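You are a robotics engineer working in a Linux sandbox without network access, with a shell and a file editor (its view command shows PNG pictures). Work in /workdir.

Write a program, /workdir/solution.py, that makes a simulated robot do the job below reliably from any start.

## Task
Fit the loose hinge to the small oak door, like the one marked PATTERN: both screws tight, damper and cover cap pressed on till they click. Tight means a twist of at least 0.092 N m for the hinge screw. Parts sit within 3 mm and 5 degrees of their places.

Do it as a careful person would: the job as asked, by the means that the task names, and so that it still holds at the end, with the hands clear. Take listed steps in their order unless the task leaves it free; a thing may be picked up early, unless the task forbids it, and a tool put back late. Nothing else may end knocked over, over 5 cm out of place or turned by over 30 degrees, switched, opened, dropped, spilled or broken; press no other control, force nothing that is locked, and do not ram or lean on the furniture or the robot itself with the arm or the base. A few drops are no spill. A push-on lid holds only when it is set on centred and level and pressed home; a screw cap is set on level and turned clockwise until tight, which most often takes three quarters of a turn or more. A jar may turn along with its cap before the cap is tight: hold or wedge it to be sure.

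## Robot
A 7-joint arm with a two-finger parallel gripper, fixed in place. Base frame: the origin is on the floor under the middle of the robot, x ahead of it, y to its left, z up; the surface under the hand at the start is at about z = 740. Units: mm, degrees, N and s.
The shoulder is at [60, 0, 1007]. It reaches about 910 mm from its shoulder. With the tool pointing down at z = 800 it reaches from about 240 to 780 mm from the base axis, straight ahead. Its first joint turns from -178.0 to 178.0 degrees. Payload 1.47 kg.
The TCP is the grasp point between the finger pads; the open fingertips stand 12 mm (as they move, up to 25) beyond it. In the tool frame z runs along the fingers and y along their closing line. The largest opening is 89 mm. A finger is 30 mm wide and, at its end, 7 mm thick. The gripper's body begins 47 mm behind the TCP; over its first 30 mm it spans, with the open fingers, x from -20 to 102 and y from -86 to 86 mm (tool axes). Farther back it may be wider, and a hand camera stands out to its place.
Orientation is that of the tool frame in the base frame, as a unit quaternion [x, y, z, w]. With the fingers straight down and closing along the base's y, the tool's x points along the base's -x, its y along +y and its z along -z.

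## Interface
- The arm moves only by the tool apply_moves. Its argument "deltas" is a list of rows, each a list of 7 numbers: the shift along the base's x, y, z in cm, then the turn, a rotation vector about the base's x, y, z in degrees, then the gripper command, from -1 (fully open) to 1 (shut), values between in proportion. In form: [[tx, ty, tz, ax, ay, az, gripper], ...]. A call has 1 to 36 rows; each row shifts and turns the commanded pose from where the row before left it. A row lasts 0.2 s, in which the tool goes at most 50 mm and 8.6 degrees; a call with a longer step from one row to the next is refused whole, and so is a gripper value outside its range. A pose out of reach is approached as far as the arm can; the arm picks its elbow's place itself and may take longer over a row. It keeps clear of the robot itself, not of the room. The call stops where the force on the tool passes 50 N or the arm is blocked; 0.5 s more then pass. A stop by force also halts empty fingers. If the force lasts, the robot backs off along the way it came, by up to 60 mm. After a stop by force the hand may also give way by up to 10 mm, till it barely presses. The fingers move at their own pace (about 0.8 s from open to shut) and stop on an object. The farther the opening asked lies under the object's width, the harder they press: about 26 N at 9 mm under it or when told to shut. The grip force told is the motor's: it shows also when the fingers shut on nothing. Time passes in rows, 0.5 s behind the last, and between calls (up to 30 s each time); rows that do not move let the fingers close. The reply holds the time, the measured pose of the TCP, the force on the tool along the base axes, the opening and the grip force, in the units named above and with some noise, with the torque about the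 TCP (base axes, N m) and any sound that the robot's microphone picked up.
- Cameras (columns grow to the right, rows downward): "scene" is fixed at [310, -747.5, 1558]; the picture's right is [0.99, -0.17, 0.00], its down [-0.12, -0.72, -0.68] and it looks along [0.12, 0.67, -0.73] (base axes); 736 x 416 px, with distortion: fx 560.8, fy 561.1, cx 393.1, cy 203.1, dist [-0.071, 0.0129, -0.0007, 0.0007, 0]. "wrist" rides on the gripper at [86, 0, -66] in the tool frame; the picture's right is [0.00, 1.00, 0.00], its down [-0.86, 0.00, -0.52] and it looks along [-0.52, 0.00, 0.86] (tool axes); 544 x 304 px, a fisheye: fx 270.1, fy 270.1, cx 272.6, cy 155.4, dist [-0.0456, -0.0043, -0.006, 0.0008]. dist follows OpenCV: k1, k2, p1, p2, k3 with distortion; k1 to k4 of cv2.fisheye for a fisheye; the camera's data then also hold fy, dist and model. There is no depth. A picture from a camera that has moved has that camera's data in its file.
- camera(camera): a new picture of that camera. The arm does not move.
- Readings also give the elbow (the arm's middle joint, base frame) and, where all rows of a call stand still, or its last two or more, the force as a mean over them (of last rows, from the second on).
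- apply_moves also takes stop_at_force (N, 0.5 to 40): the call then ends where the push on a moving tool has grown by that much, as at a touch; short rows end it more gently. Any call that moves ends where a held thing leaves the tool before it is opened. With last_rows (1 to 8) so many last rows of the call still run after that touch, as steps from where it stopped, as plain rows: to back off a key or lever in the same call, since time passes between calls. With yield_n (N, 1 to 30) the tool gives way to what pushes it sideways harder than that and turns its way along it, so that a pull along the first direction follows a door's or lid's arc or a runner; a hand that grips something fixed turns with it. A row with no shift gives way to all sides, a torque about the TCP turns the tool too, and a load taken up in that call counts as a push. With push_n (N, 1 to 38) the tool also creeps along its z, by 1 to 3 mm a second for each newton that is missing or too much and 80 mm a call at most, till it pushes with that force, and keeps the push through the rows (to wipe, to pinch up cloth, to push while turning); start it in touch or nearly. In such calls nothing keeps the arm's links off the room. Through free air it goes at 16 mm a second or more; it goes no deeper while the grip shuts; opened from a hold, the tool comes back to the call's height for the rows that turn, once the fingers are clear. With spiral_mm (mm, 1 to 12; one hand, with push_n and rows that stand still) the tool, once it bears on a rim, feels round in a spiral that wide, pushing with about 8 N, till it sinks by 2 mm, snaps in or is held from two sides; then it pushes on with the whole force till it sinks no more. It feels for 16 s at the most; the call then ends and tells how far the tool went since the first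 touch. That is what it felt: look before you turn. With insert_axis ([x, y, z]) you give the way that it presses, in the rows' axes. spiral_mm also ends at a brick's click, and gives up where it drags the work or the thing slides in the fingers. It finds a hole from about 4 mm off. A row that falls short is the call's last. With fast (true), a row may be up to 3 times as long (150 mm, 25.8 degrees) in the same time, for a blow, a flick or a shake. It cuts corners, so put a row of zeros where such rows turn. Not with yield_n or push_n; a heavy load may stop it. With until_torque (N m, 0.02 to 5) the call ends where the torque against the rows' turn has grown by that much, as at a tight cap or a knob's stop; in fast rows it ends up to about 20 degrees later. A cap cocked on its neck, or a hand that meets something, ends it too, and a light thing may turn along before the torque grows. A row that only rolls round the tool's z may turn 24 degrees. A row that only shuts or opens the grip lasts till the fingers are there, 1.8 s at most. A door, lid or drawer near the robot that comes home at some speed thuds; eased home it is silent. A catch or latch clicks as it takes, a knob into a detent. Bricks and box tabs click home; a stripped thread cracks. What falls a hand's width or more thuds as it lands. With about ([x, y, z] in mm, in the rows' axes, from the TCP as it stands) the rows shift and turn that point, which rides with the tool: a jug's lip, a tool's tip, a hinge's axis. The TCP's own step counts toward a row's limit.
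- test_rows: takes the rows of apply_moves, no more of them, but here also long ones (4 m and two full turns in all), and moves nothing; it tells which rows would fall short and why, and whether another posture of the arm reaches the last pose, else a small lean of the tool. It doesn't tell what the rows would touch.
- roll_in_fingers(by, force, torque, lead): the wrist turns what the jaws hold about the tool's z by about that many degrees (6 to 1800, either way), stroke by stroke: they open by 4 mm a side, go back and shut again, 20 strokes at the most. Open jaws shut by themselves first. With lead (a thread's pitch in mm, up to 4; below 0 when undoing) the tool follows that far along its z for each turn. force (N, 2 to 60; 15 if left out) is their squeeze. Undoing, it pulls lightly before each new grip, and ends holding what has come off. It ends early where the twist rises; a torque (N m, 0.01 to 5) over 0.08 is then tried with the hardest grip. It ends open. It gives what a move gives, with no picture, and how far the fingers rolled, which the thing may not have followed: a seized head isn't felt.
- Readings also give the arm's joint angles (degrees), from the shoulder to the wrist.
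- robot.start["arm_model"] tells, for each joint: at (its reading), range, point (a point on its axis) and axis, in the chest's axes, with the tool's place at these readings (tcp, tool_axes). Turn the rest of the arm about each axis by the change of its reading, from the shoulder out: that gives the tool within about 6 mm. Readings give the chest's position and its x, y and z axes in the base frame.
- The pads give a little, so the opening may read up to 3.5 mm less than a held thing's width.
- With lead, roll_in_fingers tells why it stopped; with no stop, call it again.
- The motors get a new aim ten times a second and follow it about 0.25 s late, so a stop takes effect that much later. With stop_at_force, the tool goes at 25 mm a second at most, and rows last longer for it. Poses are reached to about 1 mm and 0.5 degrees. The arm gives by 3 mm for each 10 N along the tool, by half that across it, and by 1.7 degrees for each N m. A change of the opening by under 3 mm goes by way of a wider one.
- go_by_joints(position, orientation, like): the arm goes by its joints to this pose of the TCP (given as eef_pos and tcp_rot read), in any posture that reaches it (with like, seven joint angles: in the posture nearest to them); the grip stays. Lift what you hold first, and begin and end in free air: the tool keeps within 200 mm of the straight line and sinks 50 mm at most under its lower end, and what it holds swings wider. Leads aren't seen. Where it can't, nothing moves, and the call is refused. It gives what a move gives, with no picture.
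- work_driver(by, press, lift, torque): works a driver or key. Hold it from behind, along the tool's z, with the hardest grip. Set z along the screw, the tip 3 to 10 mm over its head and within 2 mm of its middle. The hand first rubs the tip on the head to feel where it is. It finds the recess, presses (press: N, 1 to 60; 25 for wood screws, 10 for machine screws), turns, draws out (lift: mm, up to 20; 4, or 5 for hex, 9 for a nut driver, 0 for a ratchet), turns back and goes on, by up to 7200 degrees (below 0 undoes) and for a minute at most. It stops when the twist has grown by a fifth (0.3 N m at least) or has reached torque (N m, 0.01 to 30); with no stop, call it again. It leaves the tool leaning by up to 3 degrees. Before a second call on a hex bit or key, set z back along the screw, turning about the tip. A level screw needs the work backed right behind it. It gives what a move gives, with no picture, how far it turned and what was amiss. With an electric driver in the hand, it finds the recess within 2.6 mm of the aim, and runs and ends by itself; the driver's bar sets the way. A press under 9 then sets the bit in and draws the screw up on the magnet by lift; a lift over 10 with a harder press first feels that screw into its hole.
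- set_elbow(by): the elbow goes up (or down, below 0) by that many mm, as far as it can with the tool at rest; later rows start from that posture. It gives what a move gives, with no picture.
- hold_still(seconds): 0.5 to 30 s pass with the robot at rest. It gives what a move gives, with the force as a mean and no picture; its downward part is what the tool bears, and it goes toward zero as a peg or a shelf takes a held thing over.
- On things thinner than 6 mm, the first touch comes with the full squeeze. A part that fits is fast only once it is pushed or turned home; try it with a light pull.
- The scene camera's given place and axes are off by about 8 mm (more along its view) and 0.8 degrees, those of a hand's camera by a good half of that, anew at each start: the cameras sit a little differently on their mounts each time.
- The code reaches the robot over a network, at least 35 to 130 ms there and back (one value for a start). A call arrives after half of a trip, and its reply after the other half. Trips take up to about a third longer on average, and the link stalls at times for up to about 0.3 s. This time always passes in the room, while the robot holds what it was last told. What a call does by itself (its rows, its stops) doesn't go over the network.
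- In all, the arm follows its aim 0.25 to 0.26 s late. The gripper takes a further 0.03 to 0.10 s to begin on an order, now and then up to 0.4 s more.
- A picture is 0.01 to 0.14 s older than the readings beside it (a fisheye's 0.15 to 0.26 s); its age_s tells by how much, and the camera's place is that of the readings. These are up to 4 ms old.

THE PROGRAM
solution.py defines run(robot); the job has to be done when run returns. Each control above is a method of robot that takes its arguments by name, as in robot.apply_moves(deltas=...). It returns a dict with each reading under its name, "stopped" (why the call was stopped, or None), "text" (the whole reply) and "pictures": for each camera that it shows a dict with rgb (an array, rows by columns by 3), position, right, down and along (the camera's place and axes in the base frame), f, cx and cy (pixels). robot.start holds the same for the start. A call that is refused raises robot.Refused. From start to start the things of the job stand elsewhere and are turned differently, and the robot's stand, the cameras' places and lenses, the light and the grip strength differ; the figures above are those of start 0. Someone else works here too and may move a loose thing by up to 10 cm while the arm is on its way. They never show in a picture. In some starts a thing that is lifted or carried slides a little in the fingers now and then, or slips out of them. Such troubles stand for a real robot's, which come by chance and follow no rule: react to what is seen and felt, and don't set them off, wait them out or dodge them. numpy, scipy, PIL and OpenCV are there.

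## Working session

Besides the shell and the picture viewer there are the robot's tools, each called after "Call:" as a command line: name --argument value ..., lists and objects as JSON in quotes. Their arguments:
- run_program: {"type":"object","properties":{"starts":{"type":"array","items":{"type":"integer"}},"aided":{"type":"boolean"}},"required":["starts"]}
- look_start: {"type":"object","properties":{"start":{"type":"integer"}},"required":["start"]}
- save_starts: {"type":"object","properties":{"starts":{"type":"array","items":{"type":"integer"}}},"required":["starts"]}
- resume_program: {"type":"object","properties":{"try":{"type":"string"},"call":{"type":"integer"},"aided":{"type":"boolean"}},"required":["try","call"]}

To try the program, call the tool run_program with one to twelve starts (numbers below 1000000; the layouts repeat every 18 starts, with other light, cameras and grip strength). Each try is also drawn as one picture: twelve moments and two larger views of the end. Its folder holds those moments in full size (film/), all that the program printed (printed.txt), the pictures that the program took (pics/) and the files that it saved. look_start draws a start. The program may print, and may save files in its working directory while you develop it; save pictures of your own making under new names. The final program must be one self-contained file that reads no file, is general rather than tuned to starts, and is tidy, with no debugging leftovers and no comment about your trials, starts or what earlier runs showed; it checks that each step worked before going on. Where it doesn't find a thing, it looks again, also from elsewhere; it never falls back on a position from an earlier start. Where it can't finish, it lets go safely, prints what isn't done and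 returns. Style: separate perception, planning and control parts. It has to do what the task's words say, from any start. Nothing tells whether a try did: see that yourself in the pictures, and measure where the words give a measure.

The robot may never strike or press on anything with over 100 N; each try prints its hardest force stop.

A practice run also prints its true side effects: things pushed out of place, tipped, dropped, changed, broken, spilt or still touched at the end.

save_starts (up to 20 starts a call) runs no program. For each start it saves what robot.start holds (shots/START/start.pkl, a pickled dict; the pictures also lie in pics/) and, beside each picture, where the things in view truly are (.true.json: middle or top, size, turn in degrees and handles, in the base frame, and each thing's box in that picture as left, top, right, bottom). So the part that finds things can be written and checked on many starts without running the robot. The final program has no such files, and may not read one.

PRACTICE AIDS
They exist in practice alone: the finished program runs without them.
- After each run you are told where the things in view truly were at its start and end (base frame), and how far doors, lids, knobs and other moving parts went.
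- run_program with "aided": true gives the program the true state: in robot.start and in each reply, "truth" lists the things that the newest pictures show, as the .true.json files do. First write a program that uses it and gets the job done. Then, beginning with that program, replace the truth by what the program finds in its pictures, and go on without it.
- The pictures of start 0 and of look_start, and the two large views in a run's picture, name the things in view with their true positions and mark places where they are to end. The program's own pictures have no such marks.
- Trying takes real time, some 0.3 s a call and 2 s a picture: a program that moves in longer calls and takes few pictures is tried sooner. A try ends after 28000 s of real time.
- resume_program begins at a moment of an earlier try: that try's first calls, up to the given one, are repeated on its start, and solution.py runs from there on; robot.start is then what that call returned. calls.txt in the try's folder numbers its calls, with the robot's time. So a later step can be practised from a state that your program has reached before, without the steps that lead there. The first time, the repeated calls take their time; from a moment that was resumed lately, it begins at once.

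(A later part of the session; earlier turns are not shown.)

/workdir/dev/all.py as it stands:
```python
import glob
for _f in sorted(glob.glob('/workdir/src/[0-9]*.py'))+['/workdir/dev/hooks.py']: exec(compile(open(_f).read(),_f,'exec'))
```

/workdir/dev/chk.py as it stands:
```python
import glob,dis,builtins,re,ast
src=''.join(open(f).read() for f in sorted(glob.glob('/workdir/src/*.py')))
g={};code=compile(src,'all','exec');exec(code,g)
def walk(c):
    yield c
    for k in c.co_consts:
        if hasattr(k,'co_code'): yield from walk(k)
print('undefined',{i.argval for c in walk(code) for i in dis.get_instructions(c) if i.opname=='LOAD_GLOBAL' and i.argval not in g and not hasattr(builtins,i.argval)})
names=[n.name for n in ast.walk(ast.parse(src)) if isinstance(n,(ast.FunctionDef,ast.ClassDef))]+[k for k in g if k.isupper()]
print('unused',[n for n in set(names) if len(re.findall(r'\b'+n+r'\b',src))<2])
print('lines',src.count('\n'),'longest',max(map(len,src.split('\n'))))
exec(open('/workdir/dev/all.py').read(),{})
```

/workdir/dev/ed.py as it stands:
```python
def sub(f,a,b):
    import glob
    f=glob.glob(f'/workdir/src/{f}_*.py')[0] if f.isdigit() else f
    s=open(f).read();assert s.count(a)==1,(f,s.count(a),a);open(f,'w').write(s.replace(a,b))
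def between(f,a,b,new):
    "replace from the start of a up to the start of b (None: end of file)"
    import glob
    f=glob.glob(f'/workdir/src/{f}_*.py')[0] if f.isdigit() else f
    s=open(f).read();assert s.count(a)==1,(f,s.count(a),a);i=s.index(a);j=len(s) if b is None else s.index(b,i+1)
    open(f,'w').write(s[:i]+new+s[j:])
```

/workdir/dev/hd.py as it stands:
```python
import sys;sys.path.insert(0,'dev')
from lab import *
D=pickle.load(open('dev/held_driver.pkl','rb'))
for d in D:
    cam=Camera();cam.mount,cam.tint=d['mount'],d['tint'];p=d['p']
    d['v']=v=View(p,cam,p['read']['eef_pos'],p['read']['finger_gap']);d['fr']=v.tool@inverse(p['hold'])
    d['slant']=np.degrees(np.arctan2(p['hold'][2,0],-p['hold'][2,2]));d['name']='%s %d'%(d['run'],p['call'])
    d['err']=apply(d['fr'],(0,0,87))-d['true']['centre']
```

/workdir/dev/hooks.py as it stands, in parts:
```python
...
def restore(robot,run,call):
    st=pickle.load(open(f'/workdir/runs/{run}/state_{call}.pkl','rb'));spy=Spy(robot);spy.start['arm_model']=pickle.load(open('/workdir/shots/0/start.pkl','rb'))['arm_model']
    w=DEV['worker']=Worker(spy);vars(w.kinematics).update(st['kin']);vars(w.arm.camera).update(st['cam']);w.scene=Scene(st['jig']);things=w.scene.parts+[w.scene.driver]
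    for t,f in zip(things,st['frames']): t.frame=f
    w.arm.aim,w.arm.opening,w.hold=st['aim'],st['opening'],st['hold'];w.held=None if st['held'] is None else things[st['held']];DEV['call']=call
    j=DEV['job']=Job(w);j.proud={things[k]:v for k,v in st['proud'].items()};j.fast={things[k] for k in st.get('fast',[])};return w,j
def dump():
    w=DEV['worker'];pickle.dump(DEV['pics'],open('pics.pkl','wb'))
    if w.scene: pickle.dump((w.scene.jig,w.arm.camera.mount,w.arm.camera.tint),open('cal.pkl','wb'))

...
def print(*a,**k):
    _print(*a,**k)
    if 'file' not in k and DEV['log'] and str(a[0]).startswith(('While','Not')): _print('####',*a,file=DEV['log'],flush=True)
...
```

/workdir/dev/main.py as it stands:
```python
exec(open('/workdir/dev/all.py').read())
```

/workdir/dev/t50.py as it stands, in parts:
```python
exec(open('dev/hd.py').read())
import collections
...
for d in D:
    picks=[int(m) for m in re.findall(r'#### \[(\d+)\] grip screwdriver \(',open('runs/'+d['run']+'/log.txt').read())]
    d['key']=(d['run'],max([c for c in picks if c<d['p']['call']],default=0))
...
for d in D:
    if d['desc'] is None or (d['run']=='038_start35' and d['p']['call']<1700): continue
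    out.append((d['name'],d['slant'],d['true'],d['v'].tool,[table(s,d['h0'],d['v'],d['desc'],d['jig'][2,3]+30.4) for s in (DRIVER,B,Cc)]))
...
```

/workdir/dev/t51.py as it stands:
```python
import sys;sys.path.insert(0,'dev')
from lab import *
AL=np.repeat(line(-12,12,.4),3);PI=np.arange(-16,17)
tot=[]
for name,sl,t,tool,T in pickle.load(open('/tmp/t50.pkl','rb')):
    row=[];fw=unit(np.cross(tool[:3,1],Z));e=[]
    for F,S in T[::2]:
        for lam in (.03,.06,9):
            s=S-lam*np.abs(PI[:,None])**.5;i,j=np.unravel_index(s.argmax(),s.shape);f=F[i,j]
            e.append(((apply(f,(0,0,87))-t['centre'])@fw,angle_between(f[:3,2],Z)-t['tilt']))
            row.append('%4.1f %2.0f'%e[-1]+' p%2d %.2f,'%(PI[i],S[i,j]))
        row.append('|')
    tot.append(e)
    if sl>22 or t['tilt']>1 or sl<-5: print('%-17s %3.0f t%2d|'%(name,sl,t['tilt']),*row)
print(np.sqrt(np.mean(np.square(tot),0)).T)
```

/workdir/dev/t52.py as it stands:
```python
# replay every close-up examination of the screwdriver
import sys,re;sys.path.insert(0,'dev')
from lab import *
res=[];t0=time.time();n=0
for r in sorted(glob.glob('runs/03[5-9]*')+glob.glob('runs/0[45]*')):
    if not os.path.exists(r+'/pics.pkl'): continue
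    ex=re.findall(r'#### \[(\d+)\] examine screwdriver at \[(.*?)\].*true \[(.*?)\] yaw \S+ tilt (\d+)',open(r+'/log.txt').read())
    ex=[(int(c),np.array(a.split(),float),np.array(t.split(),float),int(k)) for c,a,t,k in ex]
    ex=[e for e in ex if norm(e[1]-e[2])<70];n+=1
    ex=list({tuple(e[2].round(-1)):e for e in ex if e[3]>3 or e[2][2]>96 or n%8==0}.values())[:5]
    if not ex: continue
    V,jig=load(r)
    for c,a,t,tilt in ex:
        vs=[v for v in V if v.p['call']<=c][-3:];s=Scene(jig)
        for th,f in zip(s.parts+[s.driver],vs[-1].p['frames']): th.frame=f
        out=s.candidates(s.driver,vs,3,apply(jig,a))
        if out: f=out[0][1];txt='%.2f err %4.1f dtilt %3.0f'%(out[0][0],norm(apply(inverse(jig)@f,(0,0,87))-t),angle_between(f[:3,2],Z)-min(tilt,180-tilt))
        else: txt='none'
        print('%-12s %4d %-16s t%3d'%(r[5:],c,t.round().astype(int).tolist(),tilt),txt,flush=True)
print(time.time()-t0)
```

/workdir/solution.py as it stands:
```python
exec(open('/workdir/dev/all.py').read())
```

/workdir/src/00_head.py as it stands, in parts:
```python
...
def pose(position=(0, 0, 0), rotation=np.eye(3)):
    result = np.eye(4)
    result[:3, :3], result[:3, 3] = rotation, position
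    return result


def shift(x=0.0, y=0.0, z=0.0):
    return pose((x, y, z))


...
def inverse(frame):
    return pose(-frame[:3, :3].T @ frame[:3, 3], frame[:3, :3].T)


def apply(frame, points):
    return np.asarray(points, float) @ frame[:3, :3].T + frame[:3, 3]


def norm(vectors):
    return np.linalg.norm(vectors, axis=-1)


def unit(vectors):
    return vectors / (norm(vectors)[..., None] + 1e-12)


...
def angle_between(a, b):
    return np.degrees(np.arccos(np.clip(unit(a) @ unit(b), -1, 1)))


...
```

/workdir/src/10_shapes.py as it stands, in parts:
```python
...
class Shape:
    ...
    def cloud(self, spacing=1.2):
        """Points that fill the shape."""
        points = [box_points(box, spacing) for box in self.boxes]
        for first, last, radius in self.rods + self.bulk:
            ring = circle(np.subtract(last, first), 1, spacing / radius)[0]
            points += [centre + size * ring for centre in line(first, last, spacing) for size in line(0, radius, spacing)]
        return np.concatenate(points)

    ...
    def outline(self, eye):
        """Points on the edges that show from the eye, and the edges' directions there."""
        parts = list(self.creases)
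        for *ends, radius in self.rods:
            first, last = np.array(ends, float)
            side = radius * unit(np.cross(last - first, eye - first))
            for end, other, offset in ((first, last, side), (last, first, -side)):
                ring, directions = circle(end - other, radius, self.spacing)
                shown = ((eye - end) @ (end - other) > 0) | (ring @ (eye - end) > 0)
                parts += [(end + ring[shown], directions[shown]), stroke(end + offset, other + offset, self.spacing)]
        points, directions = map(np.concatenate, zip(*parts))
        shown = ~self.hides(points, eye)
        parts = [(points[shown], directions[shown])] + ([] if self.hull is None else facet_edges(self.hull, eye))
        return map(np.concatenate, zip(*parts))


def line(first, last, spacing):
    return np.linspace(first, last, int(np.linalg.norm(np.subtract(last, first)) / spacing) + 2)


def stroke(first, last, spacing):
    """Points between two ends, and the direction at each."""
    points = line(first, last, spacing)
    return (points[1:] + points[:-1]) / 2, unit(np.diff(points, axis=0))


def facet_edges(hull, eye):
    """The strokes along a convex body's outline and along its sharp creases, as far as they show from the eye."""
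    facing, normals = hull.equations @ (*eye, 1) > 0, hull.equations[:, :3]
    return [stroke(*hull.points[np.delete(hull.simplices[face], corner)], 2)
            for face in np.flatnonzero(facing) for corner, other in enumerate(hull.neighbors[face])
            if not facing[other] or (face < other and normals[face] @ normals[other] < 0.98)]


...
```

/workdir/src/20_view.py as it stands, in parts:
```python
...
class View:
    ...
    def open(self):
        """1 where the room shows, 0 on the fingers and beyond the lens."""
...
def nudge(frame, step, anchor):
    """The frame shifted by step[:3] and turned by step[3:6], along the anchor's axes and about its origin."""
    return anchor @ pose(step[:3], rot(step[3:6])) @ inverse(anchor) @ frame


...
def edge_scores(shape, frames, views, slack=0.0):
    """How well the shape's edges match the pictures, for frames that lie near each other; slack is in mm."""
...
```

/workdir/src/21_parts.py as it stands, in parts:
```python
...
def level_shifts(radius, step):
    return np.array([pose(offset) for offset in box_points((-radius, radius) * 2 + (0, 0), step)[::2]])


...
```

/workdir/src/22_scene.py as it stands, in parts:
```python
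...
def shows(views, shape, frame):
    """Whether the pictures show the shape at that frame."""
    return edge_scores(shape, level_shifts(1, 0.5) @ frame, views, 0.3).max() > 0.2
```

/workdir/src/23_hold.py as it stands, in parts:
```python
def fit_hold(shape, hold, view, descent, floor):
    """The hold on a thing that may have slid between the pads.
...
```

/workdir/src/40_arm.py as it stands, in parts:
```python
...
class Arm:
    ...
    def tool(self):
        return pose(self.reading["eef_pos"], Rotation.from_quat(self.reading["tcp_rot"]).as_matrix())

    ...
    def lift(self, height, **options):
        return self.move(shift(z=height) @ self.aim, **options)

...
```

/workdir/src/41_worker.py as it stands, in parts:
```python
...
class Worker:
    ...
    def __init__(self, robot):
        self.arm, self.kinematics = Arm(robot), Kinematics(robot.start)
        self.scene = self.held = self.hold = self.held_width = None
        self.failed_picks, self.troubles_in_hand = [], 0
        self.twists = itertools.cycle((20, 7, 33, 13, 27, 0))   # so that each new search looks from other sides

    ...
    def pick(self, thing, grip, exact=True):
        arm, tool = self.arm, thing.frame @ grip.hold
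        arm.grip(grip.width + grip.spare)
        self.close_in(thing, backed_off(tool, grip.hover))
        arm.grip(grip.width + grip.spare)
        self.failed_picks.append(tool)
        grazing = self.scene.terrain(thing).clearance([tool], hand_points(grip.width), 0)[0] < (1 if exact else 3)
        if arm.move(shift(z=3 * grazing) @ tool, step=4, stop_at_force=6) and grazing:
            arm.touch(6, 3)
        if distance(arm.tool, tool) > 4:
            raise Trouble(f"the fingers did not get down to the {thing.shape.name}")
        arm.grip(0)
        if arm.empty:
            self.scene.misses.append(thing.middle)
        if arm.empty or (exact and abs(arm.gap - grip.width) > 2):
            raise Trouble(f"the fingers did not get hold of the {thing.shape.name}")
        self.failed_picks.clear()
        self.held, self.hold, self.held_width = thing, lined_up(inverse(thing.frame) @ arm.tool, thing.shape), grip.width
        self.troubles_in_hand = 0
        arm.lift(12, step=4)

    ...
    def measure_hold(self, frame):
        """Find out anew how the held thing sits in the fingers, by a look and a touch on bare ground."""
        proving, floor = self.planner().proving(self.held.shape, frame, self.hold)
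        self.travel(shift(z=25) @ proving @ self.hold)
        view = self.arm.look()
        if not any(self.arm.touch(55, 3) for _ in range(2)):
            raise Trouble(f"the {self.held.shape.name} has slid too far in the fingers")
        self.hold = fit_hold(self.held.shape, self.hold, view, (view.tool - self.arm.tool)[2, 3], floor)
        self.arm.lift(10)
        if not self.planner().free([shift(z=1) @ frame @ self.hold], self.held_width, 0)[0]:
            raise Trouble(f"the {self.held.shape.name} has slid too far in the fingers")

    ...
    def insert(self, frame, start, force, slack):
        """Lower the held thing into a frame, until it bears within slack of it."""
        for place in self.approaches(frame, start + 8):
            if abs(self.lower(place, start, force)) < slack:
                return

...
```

```bash
cd /workdir && python3 - <<'E'
import sys;sys.path.insert(0,'dev')
from ed import *
sub('41','self.scene = self.held = self.hold = self.held_width = None','self.scene = self.held = self.hold = self.first_hold = self.held_width = None')
sub('41','        self.troubles_in_hand = 0\n        arm.lift(12','        self.first_hold, self.troubles_in_hand = self.hold, 0\n        arm.lift(12')
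sub('41','fit_hold(self.held.shape, self.hold, view','fit_hold(self.held.shape, self.first_hold, view')
s=open('dev/hooks.py').read()
s=s.replace("w.arm.aim,w.arm.opening,w.hold=st['aim'],st['opening'],st['hold'];","w.arm.aim,w.arm.opening,w.hold=st['aim'],st['opening'],st['hold'];w.first_hold=w.hold;")
open('dev/hooks.py','w').write(s)
E
cat > dev/t53.py <<'E'
exec(open('dev/hd.py').read())
import re,time
AL=line(-12,12,.4);PI=np.arange(-16,17)
def table(shape,hold,view,descent,floor,PZ):
    frame, pads = view.tool @ inverse(hold), view.tool @ shift(z=PZ)
    forwards = unit(np.cross(pads[:3, 1], Z))
    slides = np.array([pose(along * forwards + across * pads[:3, 1]) for along in AL for across in (-0.5, 0, 0.5)])
    F,S=[],[]
    for pitch in PI:
        pivoted = nudge(frame, (0, 0, 0, 0, pitch, 0), pads)
        frames = slides @ shift(z=floor + descent - apply(pivoted, shape.cloud(8))[:, 2].min()) @ pivoted
        F.append(frames);S.append(edge_scores(shape, frames, [view], 0.3))
    return np.array(F),np.array(S)
out=[]
for d in D:
    picks=[int(m) for m in re.findall(r'#### \[(\d+)\] grip screwdriver \(',open('runs/'+d['run']+'/log.txt').read())]
    d['key']=(d['run'],max([c for c in picks if c<d['p']['call']],default=0))
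    d['h0']=next(e for e in D if e['key']==d['key'])['p']['hold']
sc=[]
for d in D:
    sc.append((d['slant'],norm(d['err']),d['true']['tilt'],edge_scores(DRIVER,level_shifts(1,.5)@d['fr'],[d['v']],.3).max(),shows([d['v']],DRIVER,d['fr'])))
sc=np.array(sc);np.set_printoptions(precision=2,suppress=True,linewidth=200)
ok=(sc[:,1]<2.5)&(sc[:,2]<2)
print('well held',np.sort(sc[ok,3]),sc[ok,4].mean());print('slid',sc[~ok][np.argsort(sc[~ok,1])].T)
for d in D:
    if d['desc'] is None or (d['run']=='038_start35' and d['p']['call']<1700): continue
    out.append((d['name'],d['slant'],d['true'],d['v'].tool,[table(DRIVER,d['h0'],d['v'],d['desc'],d['jig'][2,3]+30.4,pz) if pz else None for pz in (10,0,18)]))
pickle.dump(out,open('/tmp/t50.pkl','wb'))
E
time python3 dev/t53.py; python3 dev/t51.py; grep -n "def shows" -A8 src/*.py
```

```text
well held [0.37 0.38 0.4  0.42 0.42 0.47 0.47 0.48 0.51 0.52 0.52 0.53 0.54 0.55 0.55 0.55 0.55 0.55 0.56 0.56 0.56 0.57 0.57 0.57 0.57 0.57 0.59 0.59 0.59 0.59 0.6  0.6  0.61 0.61 0.61 0.61 0.61 0.61 0.62
 0.62 0.62 0.62 0.63 0.63 0.63 0.63 0.63 0.64 0.64 0.64 0.64 0.64 0.65 0.65 0.65 0.65 0.65 0.65 0.65 0.65 0.66 0.66 0.66 0.66 0.67 0.67 0.67 0.67 0.67 0.68 0.68 0.68 0.68 0.68 0.69 0.69 0.69 0.7
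 0.71 0.71 0.72 0.72 0.73 0.74 0.74 0.75 0.75 0.75 0.75 0.75 0.76 0.76 0.76 0.77 0.78 0.78 0.79 0.79 0.79 0.79 0.79 0.8  0.8  0.8  0.8  0.8  0.8  0.81 0.81 0.81 0.81 0.82 0.82 0.82 0.83 0.84 0.84
 0.84 0.84 0.84 0.84 0.84 0.84 0.84 0.85 0.85 0.85 0.85 0.85 0.85 0.85 0.85 0.85 0.86 0.86 0.86 0.86 0.86 0.86 0.87 0.87 0.87 0.87 0.87 0.87 0.87 0.87 0.88 0.88 0.88 0.88 0.89 0.89 0.89 0.89 0.89
 0.9  0.9  0.9  0.9  0.91 0.91 0.91 0.91 0.91 0.91 0.91 0.92 0.92 0.92 0.92 0.93 0.93 0.93 0.93 0.94 0.94 0.94 0.95 0.95 0.95 0.96 0.96 0.96 0.96 0.96 0.97 0.97 0.97 0.97 0.97 0.98 0.98 0.98 0.98
 0.98 0.99 0.99 0.99 0.99 0.99 1.   1.   1.01 1.01 1.01 1.02 1.02 1.02 1.02 1.03 1.03 1.04 1.05 1.06] 1.0
slid [[ 80.89   0.14   1.24   1.24 132.12  19.95  10.01  20.12  20.12  44.95  -0.17  -0.17  30.22   6.18  19.95  39.74  42.87  50.08   5.18  30.05  50.08  30.05   5.18  -0.17  30.01   5.22  19.95  10.12
   45.1    5.22  20.12  50.03  29.97  -0.03  44.87  15.11  20.12  15.15  50.03  45.1   15.11  35.02   5.22  -0.12   0.07   5.22  29.97  30.22  30.01   0.11  30.01  36.97  54.08  10.04  42.87  36.97
   15.15  54.08  53.08  54.08  54.08  54.08  44.87  54.08  42.1   41.87  37.97   9.8    9.8 ]
 [  0.55   1.53   1.69   2.29   2.51   2.81   3.09   3.2    3.2    3.25   3.43   3.51   3.59   3.62   3.81   3.93   3.93   4.02   4.12   4.17   4.37   4.39   4.41   4.44   4.55   4.62   4.69   4.83
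    5.11   5.16   5.2    5.27   5.33   5.35   5.36   5.45   5.48   5.57   5.94   6.03   6.17   6.32   6.46   6.49   6.63   6.64   6.84   6.86   7.06   7.22   7.75   7.87   7.89   8.08   8.31   8.52
    8.67   8.85   8.9    9.1    9.36   9.59   9.71  10.24  11.62  13.25  13.33  16.35  16.57]
 [ 98.     3.     3.     3.    96.     1.     0.     0.     0.     0.     0.     1.     0.     0.     0.     1.     0.     4.     0.     0.     4.     1.     0.     0.     2.     1.     0.     0.
    0.     1.     1.     3.     0.     0.     1.     0.     0.     0.     3.     0.     0.     1.     0.     0.     0.     0.     0.     0.     2.     2.     1.    10.     5.     0.     1.    10.
    0.     7.     7.     7.     7.     8.     2.     6.     4.     7.    11.     7.     5.  ]
 [  0.49   0.64   0.9    0.88   0.46   0.7    0.7    0.85   0.85   0.51   0.91   0.79   0.51   0.86   0.69   0.56   0.73   0.48   0.7    0.48   0.51   0.53   0.76   0.81   0.28   0.67   0.45   0.8
    0.34   0.6    0.78   0.5    0.44   0.82   0.35   0.59   0.67   0.46   0.57   0.33   0.43   0.51   0.56   0.75   0.89   0.61   0.48   0.56   0.32   0.63   0.43   0.48   0.46   0.56   0.51   0.49
    0.56   0.48   0.54   0.46   0.47   0.59   0.3    0.46   0.44   0.37   0.33   0.37   0.46]
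 [  1.     1.     1.     1.     1.     1.     1.     1.     1.     1.     1.     1.     1.     1.     1.     1.     1.     1.     1.     1.     1.     1.     1.     1.     1.     1.     1.     1.
    1.     1.     1.     1.     1.     1.     1.     1.     1.     1.     1.     1.     1.     1.     1.     1.     1.     1.     1.     1.     1.     1.     1.     1.     1.     1.     1.     1.
    1.     1.     1.     1.     1.     1.     1.     1.     1.     1.     1.     1.     1.  ]]
038_start35 1790    1 t 3|  0.5  0 p 2 1.00,  0.5  0 p 2 1.00,  0.8 -2 p 0 0.89, |  0.4  0 p 2 1.00,  0.4  0 p 2 1.00,  0.8 -2 p 0 0.89, |
038_start41 308    10 t 7|  1.1 -0 p 7 0.83,  1.1 -0 p 7 0.83,  3.2 -7 p 0 0.47, |  1.2 -0 p 7 0.82,  1.2 -0 p 7 0.82,  3.2 -7 p 0 0.47, |
043_start46 481    30 t 2|  2.7 -1 p 0 0.54,  2.7 -1 p 0 0.54,  2.7 -1 p 0 0.54, |  2.7 -1 p 0 0.54,  2.7 -1 p 0 0.54,  2.7 -1 p 0 0.54, |
043_start54 343    50 t 3|  5.7 -3 p 0 0.57,  5.7 -3 p 0 0.57,  5.7 -3 p 0 0.57, |  5.7 -3 p 0 0.57,  5.7 -3 p 0 0.57,  5.7 -3 p 0 0.57, |
044_start57 348    45 t 0| -2.8  2 p 3 0.85, -2.8  2 p 3 0.85,  1.4  1 p 0 0.70, | -2.5  2 p 3 0.80,  1.4  1 p 0 0.70,  1.4  1 p 0 0.70, |
044_start57 411    42 t 4| -1.4 -1 p 0 0.64, -1.4 -1 p 0 0.64, -1.4 -1 p 0 0.64, | -1.4 -1 p 0 0.64, -1.4 -1 p 0 0.64, -1.4 -1 p 0 0.64, |
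044_start57 564    50 t 4| -1.4  1 p 5 0.61,  5.6 -4 p 0 0.50,  5.6 -4 p 0 0.50, | -2.7  2 p 6 0.63,  5.6 -4 p 0 0.50,  5.6 -4 p 0 0.50, |
044_start57 606    53 t 7|  5.3 -4 p 0 0.54,  5.3 -4 p 0 0.54,  5.3 -4 p 0 0.54, |  5.3 -4 p 0 0.54,  5.3 -4 p 0 0.54,  5.3 -4 p 0 0.54, |
044_start57 705    54 t 7|  4.9 -4 p 0 0.56,  4.9 -4 p 0 0.56,  4.9 -4 p 0 0.56, |  4.9 -4 p 0 0.56,  4.9 -4 p 0 0.56,  4.9 -4 p 0 0.56, |
044_start57 747    54 t 7|  8.5 -6 p-3 0.60,  5.1 -3 p 0 0.50,  5.1 -3 p 0 0.50, |  8.6 -6 p-3 0.60,  5.1 -3 p 0 0.50,  5.1 -3 p 0 0.50, |
044_start57 847    54 t 6|  3.9 -2 p 0 0.53,  3.9 -2 p 0 0.53,  3.9 -2 p 0 0.53, |  7.8 -5 p-3 0.63,  3.9 -2 p 0 0.53,  3.9 -2 p 0 0.53, |
044_start57 889    54 t 5|  2.5 -1 p 0 0.58,  2.5 -1 p 0 0.58,  2.5 -1 p 0 0.58, |  6.0 -4 p-3 0.70,  6.0 -4 p-3 0.70,  2.5 -1 p 0 0.58, |
044_start74 403     0 t 2|  0.7  0 p-2 0.87,  0.7  0 p-2 0.87, -2.0 -2 p 0 0.70, |  0.8  0 p-2 0.86,  0.8  0 p-2 0.86, -2.0 -2 p 0 0.70, |
050_start57 338    45 t 1| -1.4  1 p 2 0.85, -1.4  1 p 2 0.85,  1.3 -0 p 0 0.59, | -1.6  1 p 2 0.80, -1.6  1 p 2 0.80,  1.3 -0 p 0 0.59, |
050_start57 385    43 t 1| -0.2 -0 p 3 0.79,  4.4  1 p 0 0.73,  4.4  1 p 0 0.73, | -0.3 -0 p 3 0.80,  4.4  1 p 0 0.73,  4.4  1 p 0 0.73, |
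050_start57 471    42 t 7| -6.8 -4 p 0 0.56, -6.8 -4 p 0 0.56, -6.8 -4 p 0 0.56, | -6.8 -4 p 0 0.56, -6.8 -4 p 0 0.56, -6.8 -4 p 0 0.56, |
052_start69 278    30 t 1| -1.1 -0 p 1 0.66, -1.1 -0 p 1 0.66,  0.5 -1 p 0 0.57, | -0.9 -0 p 1 0.65, -0.9 -0 p 1 0.65,  0.5 -1 p 0 0.57, |
052_start70 295     0 t 3|  0.3  0 p-3 0.76,  0.3  0 p-3 0.76, -0.4 -3 p 0 0.62, |  0.7  0 p-3 0.75,  0.7  0 p-3 0.75, -0.4 -3 p 0 0.62, |
056_start87 435    30 t 0|  0.9  1 p 0 0.60,  0.9  1 p 0 0.60,  0.9  1 p 0 0.60, |  0.9  1 p 0 0.60,  0.9  1 p 0 0.60,  0.9  1 p 0 0.60, |
056_start87 529    38 t11| -0.9  1 p 4 0.68,  0.2 -0 p 3 0.66,  4.4 -3 p 0 0.47, | -0.8  1 p 4 0.68, -0.8  1 p 4 0.68,  4.4 -3 p 0 0.47, |
056_start87 695    37 t10| -0.8 -0 p 3 0.71, -0.8 -0 p 3 0.71,  3.3 -3 p 0 0.50, | -0.5 -0 p 3 0.71, -0.5 -0 p 3 0.71,  3.3 -3 p 0 0.50, |
056_start87 829   -70 t 1|  0.8 -1 p 0 0.60,  0.8 -1 p 0 0.60,  0.8 -1 p 0 0.60, |  0.8 -1 p 0 0.60,  0.8 -1 p 0 0.60,  0.8 -1 p 0 0.60, |
056_start87 909    30 t 0|  0.3  0 p 0 0.69,  0.3  0 p 0 0.69,  0.3  0 p 0 0.69, |  0.3  0 p 0 0.69,  0.3  0 p 0 0.69,  0.3  0 p 0 0.69, |
[[2.65 2.65 2.83 3.04 2.78 2.83]
 [1.73 1.62 2.19 2.03 1.74 2.19]]
src/22_scene.py:104:def shows(views, shape, frame):
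src/22_scene.py-105-    """Whether the pictures show the shape at that frame."""
src/22_scene.py-106-    return edge_scores(shape, level_shifts(1, 0.5) @ frame, views, 0.3).max() > 0.2
src/22_scene.py-107-
src/22_scene.py-108-
real	0m15.693s
user	0m13.880s
sys	0m1.965s
```

```bash
cd /workdir && cat dev/lab.py | head -60; cat > dev/t54.py <<'E'
exec(open('dev/t53.py').read().split('sc=[]')[0])
import lab,sys
G=facet_edges.__globals__
def make(keep):
    def fe(hull, eye):
        facing, normals = hull.equations @ (*eye, 1) > 0, hull.equations[:, :3]
        return [stroke(*hull.points[np.delete(hull.simplices[face], corner)], 2)
            for face in np.flatnonzero(facing) for corner, other in enumerate(hull.neighbors[face])
            if not facing[other] or (face < other and normals[face] @ normals[other] < 0.9999 and keep(hull.points[np.delete(hull.simplices[face], corner)],normals[face] @ normals[other]))]
    return fe
V={'all':lambda p,c:c<.98,'rings>150':lambda p,c:abs(p[0,2]-p[1,2])<.1 and p[0,2]>150,'rings':lambda p,c:abs(p[0,2]-p[1,2])<.1 and c<.98,'top':lambda p,c:p[:,2].min()>150,'none':lambda p,c:False}
AL3=np.repeat(AL,3)
for k,keep in V.items():
    G['facet_edges']=make(keep)
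    for pz in (10,18):
        E=[]
        for d in D:
            if d['desc'] is None or (d['run']=='038_start35' and d['p']['call']<1700): continue
            F,S=table(DRIVER,d['h0'],d['v'],d['desc'],d['jig'][2,3]+30.4,pz);fw=unit(np.cross(d['v'].tool[:3,1],Z));t=d['true'];e=[]
            for lam in (.015,.03,.06):
                s=S-lam*np.abs(PI[:,None])**.5;i,j=np.unravel_index(s.argmax(),s.shape);f=F[i,j]
                e.append(((apply(f,(0,0,87))-t['centre'])@fw,angle_between(f[:3,2],Z)-t['tilt']))
            E.append(e)
        print(k,pz,np.sqrt(np.mean(np.square(E),0)).T.round(2).tolist(),np.abs(E).max(0).T.round(1).tolist())
E
time python3 dev/t54.py
```

```text
import glob,pickle,time,sys,os
for f in sorted(glob.glob('/workdir/src/[0-8]*.py')): exec(compile(open(f).read(),f,'exec'))
np.set_printoptions(precision=2,suppress=True,linewidth=200)
RUN={int(d.split('start')[1]):d for d in sorted(glob.glob('/workdir/runs/01[789]_*'))}
def load(run,cal=True):
    run=RUN.get(run,run);V=[];jig=None;mount=CAMERA_MOUNT
    tint=None
    if cal: jig,mount,*tint=pickle.load(open(run+'/cal.pkl','rb'))
    cam=Camera();cam.mount=mount
    for p in pickle.load(open(run+'/pics.pkl','rb')):
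        if p['model']!='fisheye': continue
        v=View(p,cam,p['read']['eef_pos'],p['read']['finger_gap']);v.tag=p.get('tag');v.truth=p.get('truth');v.p=p;V.append(v)
    if tint: cam.tint=tint[0]
    elif cal and len(V)>10: cam.tint=table_tint(V,jig)
    return V,jig
def crop(v,c,half,size=300,draw=(),img=None,gamma=.75):
    "crop of +-half mm round point c, with shapes drawn"
    p=v.project(np.asarray(c,float));s=size/(2*half*v.scale(c));M=np.array([[s,0,size/2-s*p[0]],[0,s,size/2-s*p[1]]])
    im=cv2.warpAffine((255*(v.rgb/255.)**gamma).astype(np.uint8) if img is None else img,M,(size,size),flags=cv2.INTER_CUBIC)
    if im.ndim==2: im=np.dstack([im]*3)
    for (sh,fr),col in zip(draw,[(255,0,0),(0,255,0),(255,255,0),(0,255,255)]*9):
        for q in traced(sh,fr,v)[1]*s+M[:,2]: cv2.circle(im,(int(q[0]*16),int(q[1]*16)),9,col,-1,cv2.LINE_8,4)
    return im
def label(im,t): cv2.putText(im,str(t),(2,12),0,.42,(255,255,0),1);return im
def sheet(ims,cols,name='m.png'):
    ims=list(ims)
    while len(ims)%cols: ims.append(ims[0]*0)
    cv2.imwrite('/workdir/pics/'+name,np.vstack([np.hstack(ims[i:i+cols]) for i in range(0,len(ims),cols)])[...,::-1])
def show(T): return np.r_[T[:3,3],Rotation.from_matrix(T[:3,:3]).as_euler('ZYX',degrees=True)]
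def groups(V):
    "close-up triples with the truth of their thing"
    V=[v for v in V if v.tag not in('survey','hole','driver')];out=[]
    for v in V:
        ts=[t for t in v.truth if t['name']==v.tag]
        if not ts: continue
        t=min(ts,key=lambda t:norm(v.project(t['centre'])-v.centre))
        if norm(v.project(t['centre'])-v.centre)>60: continue
        if out and out[-1][0]['centre']==t['centre']: out[-1][1].append(v)
        else: out.append((t,[v]))
    return [o for o in out if len(o[1])>1]
def refine_shape(shape,cases,free,reach=1.5,prior=2.,mount=False):
    "cases: (frame, views). Returns the shape's parameter changes with their sigmas."
    nb,nr,nd=len(shape.boxes),len(shape.rings),len(shape.rods);n=6*nb+4*nr+7*nd;H=np.eye(n)/prior**2;g=np.zeros(n)
    for frame,views in cases:
        A=[];Bm=[];E=[];Wt=[]
        for v in views:
            P,N,off,w=match_edges(shape,frame,v,reach)
            if not len(P): continue
            f=lambda Q,fr=frame:(v.project(apply(fr,Q))*N).sum(1)
            e=f(P)-off;d=np.stack([(f(P+.01*a)-f(P))/.01 for a in np.eye(3)],1);J=np.zeros((len(P),n));used=np.zeros(len(P),bool)
            for k,r in enumerate(shape.rings):
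                on=(abs(norm(P-r[:3])-r[3])<1e-6)&(abs(P[:,2]-r[2])<1e-6);o=6*nb+4*k;used|=on
                J[on,o:o+3]=d[on];J[on,o+3]=(d*unit(P-r[:3])).sum(1)[on]
            for k,b in enumerate(shape.boxes):
                b=np.reshape(b,(3,2));on=abs(P[:,:,None]-b)<1e-6;ok=(on.any(2).sum(1)==2)&((P>b[:,0]-1e-6)&(P<b[:,1]+1e-6)).all(1)&~used;used|=ok
                J[ok,6*k:6*k+6]=(on*d[:,:,None]).reshape(-1,6)[ok]
            for k,(a,b,r) in enumerate(shape.rods):
                a=np.array(a,float);u=b-a;t=(P-a)@u/(u@u);q=P-a-t[:,None]*u;on=(abs(norm(q)-r)<1e-6)&(t>-1e-6)&(t<1+1e-6)&~used;o=6*nb+4*nr+7*k;used|=on
                J[on,o:o+7]=np.c_[d*(1-t[:,None]),d*t[:,None],(d*unit(q)).sum(1)][on]
            K=[(f(P,nudge(frame,.01*np.eye(6)[k],pose(apply(frame,shape.middle))))-f(P))/.01 for k in free]
all 10 [[2.92, 2.65, 2.65], [2.05, 1.73, 1.62]] [[10.0, 8.5, 6.8], [8.0, 6.1, 4.1]]
all 18 [[3.35, 3.04, 2.78], [2.35, 2.03, 1.74]] [[9.7, 8.6, 6.8], [8.0, 6.1, 4.2]]
rings>150 10 [[1.1, 1.25, 2.29], [0.65, 0.71, 1.36]] [[3.0, 2.8, 6.8], [2.0, 2.0, 4.1]]
rings>150 18 [[1.34, 1.32, 2.07], [1.74, 0.81, 1.17]] [[4.1, 3.9, 6.8], [9.7, 2.2, 4.1]]
rings 10 [[1.92, 2.06, 2.29], [1.44, 1.49, 1.36]] [[10.0, 10.0, 6.8], [8.0, 8.0, 4.1]]
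rings 18 [[2.08, 2.12, 2.07], [2.16, 1.54, 1.17]] [[10.1, 10.1, 6.8], [9.7, 8.0, 4.1]]
top 10 [[2.42, 2.61, 2.66], [1.59, 1.71, 1.63]] [[8.5, 8.5, 6.8], [6.1, 6.1, 4.1]]
top 18 [[2.94, 3.01, 2.78], [1.96, 2.01, 1.73]] [[8.6, 8.6, 6.8], [6.1, 6.1, 4.2]]
none 10 [[4.31, 4.26, 4.02], [3.8, 3.57, 3.03]] [[13.7, 13.7, 13.7], [10.7, 10.7, 10.0]]
none 18 [[4.84, 4.5, 3.78], [4.19, 3.86, 3.11]] [[13.9, 13.5, 8.8], [10.0, 9.7, 9.7]]
real	0m39.574s
user	0m39.336s
sys	0m0.152s
```

```bash
cd /workdir && python3 - <<'E'
import sys;sys.path.insert(0,'dev')
from ed import *
between('10','def facet_edges','def circle','''def facet_edges(hull, eye):
    """The strokes along a convex body's outline and along the level creases of its upper half, as seen from the eye."""
    facing, strokes = hull.equations @ (*eye, 1) > 0, []
    for face in np.flatnonzero(facing):
        for corner, other in enumerate(hull.neighbors[face]):
            first, last = hull.points[hull.simplices[face, [corner - 1, corner - 2]]]
            if not facing[other] or (face < other and abs(first[2] - last[2]) < 0.1 and first[2] > hull.points[:, 2].mean()):
                strokes.append(stroke(first, last, 2))
    return strokes


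''')
E
grep -n "def facet_edges" -A16 src/10_shapes.py; python3 dev/t53.py | head -3; python3 dev/t51.py | tail -2; time python3 dev/t52.py | tail -30
```

```text
94:def facet_edges(hull, eye):
95-    """The strokes along a convex body's outline and along the level creases of its upper half, as seen from the eye."""
96-    facing, strokes = hull.equations @ (*eye, 1) > 0, []
97-    for face in np.flatnonzero(facing):
98-        for corner, other in enumerate(hull.neighbors[face]):
99-            first, last = hull.points[hull.simplices[face, [corner - 1, corner - 2]]]
100-            if not facing[other] or (face < other and abs(first[2] - last[2]) < 0.1 and first[2] > hull.points[:, 2].mean()):
101-                strokes.append(stroke(first, last, 2))
102-    return strokes
103-
104-
105-def circle(axis, radius, spacing):
106-    """Points round the origin and the directions along the circle."""
107-    axis = unit(np.asarray(axis, float))
108-    angles = np.linspace(0, 360, max(12, int(2 * np.pi * radius / spacing)), endpoint=False)
109-    spokes = rot(angles[:, None] * axis) @ unit(np.cross(axis, Y))
110-    return radius * spokes, np.cross(axis, spokes)
well held [0.22 0.25 0.32 0.33 0.34 0.37 0.37 0.37 0.38 0.39 0.39 0.39 0.41 0.41 0.42 0.42 0.42 0.42 0.43 0.43 0.43 0.44 0.44 0.44 0.44 0.45 0.45 0.45 0.46 0.46 0.46 0.46 0.46 0.46 0.47 0.47 0.48 0.49 0.49
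 0.49 0.49 0.5  0.51 0.51 0.51 0.51 0.52 0.53 0.53 0.54 0.54 0.54 0.54 0.54 0.55 0.55 0.56 0.56 0.56 0.57 0.58 0.59 0.59 0.59 0.59 0.6  0.6  0.6  0.6  0.61 0.61 0.61 0.61 0.61 0.61 0.61 0.61 0.61
 0.62 0.62 0.63 0.63 0.63 0.63 0.64 0.64 0.64 0.65 0.65 0.66 0.66 0.66 0.66 0.67 0.67 0.67 0.67 0.67 0.67 0.67 0.67 0.68 0.68 0.69 0.69 0.69 0.69 0.7  0.7  0.71 0.71 0.71 0.72 0.72 0.72 0.73 0.73
[[2.12 2.61 2.7  2.77 2.77 2.7 ]
 [1.38 1.63 2.19 1.84 1.76 2.19]]
038_start34   288 [35, -130, 93]   t  1 1.43 err  0.6 dtilt   0
038_start36   301 [-167, -130, 13] t 90 1.57 err  0.4 dtilt   0
038_start41   379 [-177, -154, 13] t 90 1.44 err  1.3 dtilt   1
038_start41   427 [-273, -70, 13]  t 90 1.47 err  1.1 dtilt   0
043_start46   388 [34, 136, 44]    t 90 1.57 err  1.2 dtilt   0
043_start48   210 [35, -130, 93]   t  1 1.45 err  0.5 dtilt  -0
043_start48   286 [36, -131, 93]   t  1 1.47 err  0.3 dtilt  -0
043_start54   444 [-186, -147, 13] t 90 1.54 err  1.1 dtilt   0
044_start57   291 [35, -130, 93]   t  1 1.49 err  0.2 dtilt  -0
044_start57   536 [-244, 203, 13]  t 90 1.55 err  1.3 dtilt   1
044_start57   984 [-289, 170, 13]  t 90 1.59 err  0.7 dtilt   1
044_start57  1068 [38, -130, 93]   t  1 1.51 err  0.6 dtilt   1
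044_start65   204 [34, -130, 93]   t  1 1.49 err  0.4 dtilt  -0
044_start65   298 [36, -131, 93]   t  1 1.48 err  0.2 dtilt   0
050_start57   646 [35, -128, 93]   t  2 1.55 err  0.7 dtilt  -0
050_start57   680 [-263, 148, 13]  t 90 1.55 err  1.4 dtilt   1
050_start57   729 [-210, -211, 13] t 90 1.54 err  0.6 dtilt   1
050_start57   753 [-259, 45, 13]   t 90 1.54 err  1.2 dtilt   1
050_start57   776 [-221, -2, 13]   t 90 1.54 err  1.2 dtilt   1
052_start73   365 [35, -130, 93]   t  1 1.43 err  0.4 dtilt  -0
056_start80   317 [34, -131, 93]   t  2 1.43 err  0.4 dtilt  -0
056_start87   800 [51, -121, 90]   t127 1.46 err  1.2 dtilt  73
056_start88   273 [34, -130, 93]   t  1 1.45 err  0.1 dtilt  -0
056_start88   358 [36, -131, 93]   t  1 1.43 err  0.7 dtilt   1
227.78460502624512
real	3m48.119s
user	3m48.552s
sys	0m14.100s
```

```bash
cd /workdir && python3 - <<'E'
import sys;sys.path.insert(0,'dev')
from ed import *
between('10','def facet_edges','def circle','''def facet_edges(hull, eye):
    """The strokes along a convex body's outline and along the level creases of its upper half, as seen from the eye."""
    facing, upward = hull.equations @ (*eye, 1) > 0, hull.equations[:, 2]
    first, last = (hull.points[np.roll(hull.simplices, by, 1)] for by in (1, 2))
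    level = (np.abs(first - last)[..., 2] < 0.1) & (first[..., 2] > hull.points[:, 2].mean())
    crease = level & (upward[:, None] > upward[hull.neighbors] + 0.01)
    shown = facing[:, None] & (crease | ~facing[hull.neighbors])
    return [stroke(*ends, 2) for ends in zip(first[shown], last[shown])]


''')
E
python3 dev/t53.py | head -1; python3 dev/t51.py | tail -2; python3 dev/chk.py; cp dev/main.py solution.py
```

```text
well held [0.26 0.31 0.34 0.39 0.39 0.4  0.41 0.41 0.41 0.42 0.44 0.44 0.44 0.44 0.44 0.45 0.45 0.45 0.45 0.45 0.46 0.46 0.46 0.46 0.46 0.47 0.48 0.49 0.49 0.49 0.49 0.5  0.5  0.51 0.51 0.52 0.52 0.53 0.53
[[1.25 2.29 2.72 1.32 2.07 2.72]
 [0.71 1.36 2.19 0.81 1.17 2.19]]
undefined set()
unused []
lines 1901 longest 134
```

Call:
run_program --starts '[92,93,94,95,96,97,98,99,100,101,105,111]' --aided true

```text
start 92: the program ran to its end; ended at 566 s after 464 calls; force stops 0; side effects: none; picture: runs/057_start92/film.png
truly, at the start (base frame, mm): loose cup hinge middle [690.0, 367.0, 762.0], turned -65.0 degrees; hinge screw middle [716.0, -67.0, 743.0], turned -15.0 degrees; clip-on damper middle [480.0, 366.0, 750.0], turned -15.0 degrees; hinge cover cap middle [556.0, 391.0, 746.0], turned -169.0 degrees
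truly, at the end (base frame, mm): loose cup hinge middle [568.0, 25.0, 776.0], turned -90.0 degrees; hinge screw middle [607.0, -59.0, 743.0], turned -7.0 degrees; hinge screw middle [716.0, -67.0, 743.0], turned -15.0 degrees; clip-on damper middle [480.0, 366.0, 750.0], turned -15.0 degrees; hinge cover cap middle [556.0, 391.0, 746.0], turned -169.0 degrees
While trying to set the first screw: it slipped out of the fingers.
While trying to set the first screw: the screw cannot be gripped where it is.
While trying to set the first screw: the screw cannot be gripped where it is.
While trying to set the first screw: the screw cannot be gripped where it is.
While trying to set the first screw: the screw cannot be gripped where it is.
While trying to set the first screw: the screw cannot be gripped where it is.
While trying to set the first screw: the screw cannot be gripped where it is.
While trying to set the first screw: the screw cannot be gripped where it is.
While trying to set the first screw: the screw cannot be gripped where it is.
While trying to set the first screw: the screw cannot be gripped where it is.
While trying to set the first screw: the screw cannot be gripped where it is.
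While trying to set the first screw: the screw cannot be gripped where it is.
While trying to set the first screw: the screw cannot be gripped where it is.
While trying to set the first screw: the screw cannot be gripped where it is.
While trying to set the first screw: the screw cannot be gripped where it is.
Not done: set the first screw, set the second screw, square the hinge, tighten the screws, put the screwdriver back, check the fixed hinge, press the damper on, press the cover cap on.

start 93: the program ran to its end; ended at 897 s after 410 calls; force stops 0; side effects: none; picture: runs/057_start93/film.png
truly, at the start (base frame, mm): loose cup hinge middle [435.0, 267.0, 751.0], turned -104.0 degrees; hinge screw middle [642.0, 261.0, 748.0], turned -17.0 degrees; hinge screw middle [723.0, 194.0, 748.0], turned -67.0 degrees; clip-on damper middle [266.0, 617.0, 750.0], turned -149.0 degrees; hinge cover cap middle [566.0, 266.0, 746.0], turned 137.0 degrees
truly, at the end (base frame, mm): loose cup hinge middle [675.0, 369.0, 776.0], turned 0.0 degrees; hinge screw middle [699.0, 411.0, 768.0], turned -98.0 degrees; clip-on damper middle [675.0, 382.0, 795.0], turned 0.0 degrees; hinge cover cap middle [675.0, 335.0, 791.0], turned 0.0 degrees
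The hinge is fitted.

start 94: the program ran to its end; ended at 1317 s after 687 calls; force stops 0; side effects: none; picture: runs/057_start94/film.png
truly, at the start (base frame, mm): loose cup hinge middle [569.0, -128.0, 754.0], turned -9.0 degrees; hinge screw middle [455.0, -589.0, 748.0], turned -38.0 degrees; clip-on damper middle [471.0, -433.0, 750.0], turned 8.0 degrees; hinge cover cap middle [473.0, -306.0, 746.0], turned -176.0 degrees
truly, at the end (base frame, mm): loose cup hinge middle [568.0, -375.0, 776.0], turned -90.0 degrees; hinge screw middle [611.0, -399.0, 768.0], turned -68.0 degrees; clip-on damper middle [582.0, -375.0, 795.0], turned -90.0 degrees; hinge cover cap middle [535.0, -375.0, 791.0], turned 90.0 degrees
While trying to seat the hinge: the fingers did not get down to the hinge.
While trying to seat the hinge: the fingers did not get hold of the hinge.
While trying to seat the hinge: it slipped out of the fingers.
While trying to seat the hinge: it slipped out of the fingers.
The hinge is fitted.

start 95: the program ran to its end; ended at 799 s after 398 calls; force stops 0; side effects: none; picture: runs/057_start95/film.png
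truly, at the start (base frame, mm): loose cup hinge middle [382.0, 490.0, 754.0], turned 46.0 degrees; hinge screw middle [693.0, 42.0, 748.0], turned 160.0 degrees; hinge screw middle [696.0, 85.0, 748.0], turned -101.0 degrees; clip-on damper middle [531.0, 180.0, 750.0], turned 17.0 degrees; hinge cover cap middle [428.0, 267.0, 746.0], turned -159.0 degrees; orange cross screwdriver middle [738.0, 236.0, 833.0], turned 45.0 degrees
truly, at the end (base frame, mm): loose cup hinge middle [597.0, 278.0, 776.0], turned -45.0 degrees; hinge screw middle [643.0, 291.0, 768.0], turned 112.0 degrees; hinge screw middle [609.0, 325.0, 768.0], turned -75.0 degrees; clip-on damper middle [606.0, 287.0, 795.0], turned -45.0 degrees; hinge cover cap middle [573.0, 254.0, 791.0], turned -45.0 degrees; orange cross screwdriver middle [739.0, 236.0, 833.0], turned 45.0 degrees
The hinge is fitted.

start 96: the program ran to its end; ended at 806 s after 427 calls; force stops 0; side effects: none; picture: runs/057_start96/film.png
truly, at the start (base frame, mm): loose cup hinge middle [364.0, 334.0, 751.0], turned -46.0 degrees; clip-on damper middle [475.0, 643.0, 750.0], turned -69.0 degrees; hinge cover cap middle [311.0, 441.0, 746.0], turned 155.0 degrees; orange cross screwdriver middle [589.0, 145.0, 833.0], turned 0.0 degrees; yellow plug middle [562.0, 59.0, 746.0], turned -176.0 degrees; red plug middle [563.0, 0.0, 746.0], turned -135.0 degrees; red link lead middle [505.0, -112.0, 743.0]
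truly, at the end (base frame, mm): loose cup hinge middle [518.0, 275.0, 776.0], turned -90.0 degrees; clip-on damper middle [532.0, 275.0, 795.0], turned -90.0 degrees; hinge cover cap middle [485.0, 275.0, 791.0], turned 90.0 degrees; orange cross screwdriver middle [591.0, 145.0, 833.0], turned 1.0 degrees; yellow plug middle [562.0, 59.0, 746.0], turned -176.0 degrees; red plug middle [563.0, 0.0, 746.0], turned -135.0 degrees; red link lead middle [505.0, -112.0, 743.0]
The hinge is fitted.

start 97: the program ran to its end; ended at 915 s after 507 calls; force stops 0; side effects: none; picture: runs/057_start97/film.png
truly, at the start (base frame, mm): loose cup hinge middle [761.0, 188.0, 751.0], turned 45.0 degrees; hinge screw middle [431.0, -199.0, 748.0], turned 139.0 degrees; hinge screw middle [695.0, -244.0, 748.0], turned -177.0 degrees; clip-on damper middle [449.0, -65.0, 750.0], turned -143.0 degrees; hinge cover cap middle [524.0, 159.0, 746.0], turned -131.0 degrees
truly, at the end (base frame, mm): loose cup hinge middle [518.0, -125.0, 776.0], turned -90.0 degrees; hinge screw middle [560.0, -149.0, 768.0], turned 90.0 degrees; clip-on damper middle [532.0, -125.0, 795.0], turned -90.0 degrees; hinge cover cap middle [485.0, -125.0, 791.0], turned 90.0 degrees
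While trying to set the first screw: the screw is no longer where it was.
While trying to press the cover cap on: the cover cap has slid too far in the fingers.
The hinge is fitted.

start 98: the program ran to its end; ended at 1191 s after 614 calls; force stops 0; side effects: none; picture: runs/057_start98/film.png
truly, at the start (base frame, mm): loose cup hinge middle [48.0, 646.0, 761.0], turned 170.0 degrees; hinge screw middle [281.0, 437.0, 748.0], turned 180.0 degrees; hinge screw middle [581.0, 426.0, 748.0], turned -157.0 degrees; clip-on damper middle [210.0, 484.0, 750.0], turned 27.0 degrees; hinge cover cap middle [110.0, 496.0, 746.0], turned 173.0 degrees
truly, at the end (base frame, mm): loose cup hinge middle [374.0, 568.0, 776.0], turned 0.0 degrees; hinge screw middle [351.0, 611.0, 768.0], turned -173.0 degrees; hinge screw middle [399.0, 611.0, 768.0], turned 145.0 degrees; clip-on damper middle [374.0, 581.0, 795.0], turned 0.0 degrees; hinge cover cap middle [374.0, 534.0, 791.0], turned -1.0 degrees
While trying to seat the hinge: it slipped out of the fingers.
While trying to press the cover cap on: it slipped out of the fingers.
The hinge is fitted.

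start 99: the program ran to its end; ended at 801 s after 400 calls; force stops 0; side effects: none; picture: runs/057_start99/film.png
truly, at the start (base frame, mm): loose cup hinge middle [469.0, -124.0, 751.0], turned -23.0 degrees; hinge screw middle [492.0, -454.0, 748.0], turned -72.0 degrees; hinge screw middle [440.0, -196.0, 748.0], turned 167.0 degrees; clip-on damper middle [456.0, 48.0, 750.0], turned 107.0 degrees; hinge cover cap middle [552.0, 89.0, 746.0], turned 24.0 degrees
truly, at the end (base frame, mm): loose cup hinge middle [568.0, -275.0, 776.0], turned -90.0 degrees; clip-on damper middle [582.0, -275.0, 795.0], turned -90.0 degrees; hinge cover cap middle [535.0, -275.0, 791.0], turned -90.0 degrees
The hinge is fitted.

start 100: the program ran to its end; ended at 1127 s after 558 calls; force stops 0; side effects: none; picture: runs/057_start100/film.png
truly, at the start (base frame, mm): loose cup hinge middle [352.0, -51.0, 751.0], turned -33.0 degrees; hinge screw middle [395.0, -155.0, 748.0], turned -116.0 degrees; hinge screw middle [637.0, -317.0, 748.0], turned -38.0 degrees; clip-on damper middle [417.0, 163.0, 750.0], turned -32.0 degrees; hinge cover cap middle [486.0, 184.0, 746.0], turned -177.0 degrees
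truly, at the end (base frame, mm): loose cup hinge middle [518.0, -175.0, 776.0], turned -91.0 degrees; clip-on damper middle [532.0, -175.0, 795.0], turned -91.0 degrees; hinge cover cap middle [485.0, -174.0, 791.0], turned 90.0 degrees
The hinge is fitted.

start 101: the program ran to its end; ended at 878 s after 488 calls; force stops 0; side effects: none; picture: runs/057_start101/film.png
truly, at the start (base frame, mm): loose cup hinge middle [641.0, 53.0, 762.0], turned 30.0 degrees; hinge screw middle [561.0, -466.0, 748.0], turned 83.0 degrees; hinge screw middle [451.0, -465.0, 748.0], turned 40.0 degrees; clip-on damper middle [394.0, -200.0, 750.0], turned 167.0 degrees; hinge cover cap middle [401.0, -108.0, 746.0], turned -116.0 degrees; orange cross screwdriver middle [639.0, -405.0, 833.0], turned 0.0 degrees
truly, at the end (base frame, mm): loose cup hinge middle [568.0, -275.0, 776.0], turned -90.0 degrees; clip-on damper middle [582.0, -275.0, 795.0], turned -90.0 degrees; hinge cover cap middle [535.0, -275.0, 791.0], turned 90.0 degrees; orange cross screwdriver middle [641.0, -404.0, 833.0], turned 1.0 degrees
While trying to set the second screw: the screw is no longer where it was.
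The hinge is fitted.

start 105: the program ran to its end; ended at 798 s after 410 calls; force stops 0; side effects: none; picture: runs/057_start105/film.png
truly, at the start (base frame, mm): loose cup hinge middle [703.0, 130.0, 751.0], turned -116.0 degrees; hinge screw middle [603.0, -425.0, 748.0], turned 60.0 degrees; hinge screw middle [465.0, -314.0, 748.0], turned -110.0 degrees; clip-on damper middle [441.0, -60.0, 750.0], turned 106.0 degrees; hinge cover cap middle [660.0, 7.0, 746.0], turned 137.0 degrees
truly, at the end (base frame, mm): loose cup hinge middle [667.0, -288.0, 776.0], turned -44.0 degrees; hinge screw middle [714.0, -275.0, 768.0], turned 62.0 degrees; hinge screw middle [680.0, -241.0, 768.0], turned -53.0 degrees; clip-on damper middle [677.0, -278.0, 795.0], turned -45.0 degrees; hinge cover cap middle [644.0, -312.0, 791.0], turned 135.0 degrees
The hinge is fitted.

start 111: the program ran to its end; ended at 1012 s after 475 calls; force stops 0; side effects: none; picture: runs/057_start111/film.png
truly, at the start (base frame, mm): loose cup hinge middle [435.0, 267.0, 751.0], turned -104.0 degrees; hinge screw middle [642.0, 261.0, 748.0], turned -17.0 degrees; hinge screw middle [723.0, 194.0, 748.0], turned -67.0 degrees; clip-on damper middle [266.0, 617.0, 750.0], turned -149.0 degrees; hinge cover cap middle [566.0, 266.0, 746.0], turned 137.0 degrees
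truly, at the end (base frame, mm): loose cup hinge middle [675.0, 368.0, 776.0], turned -1.0 degrees; hinge screw middle [651.0, 411.0, 768.0], turned -81.0 degrees; hinge screw middle [699.0, 411.0, 768.0], turned -98.0 degrees; clip-on damper middle [675.0, 382.0, 795.0], turned -1.0 degrees; hinge cover cap middle [674.0, 335.0, 791.0], turned -1.0 degrees
The hinge is fitted.
```

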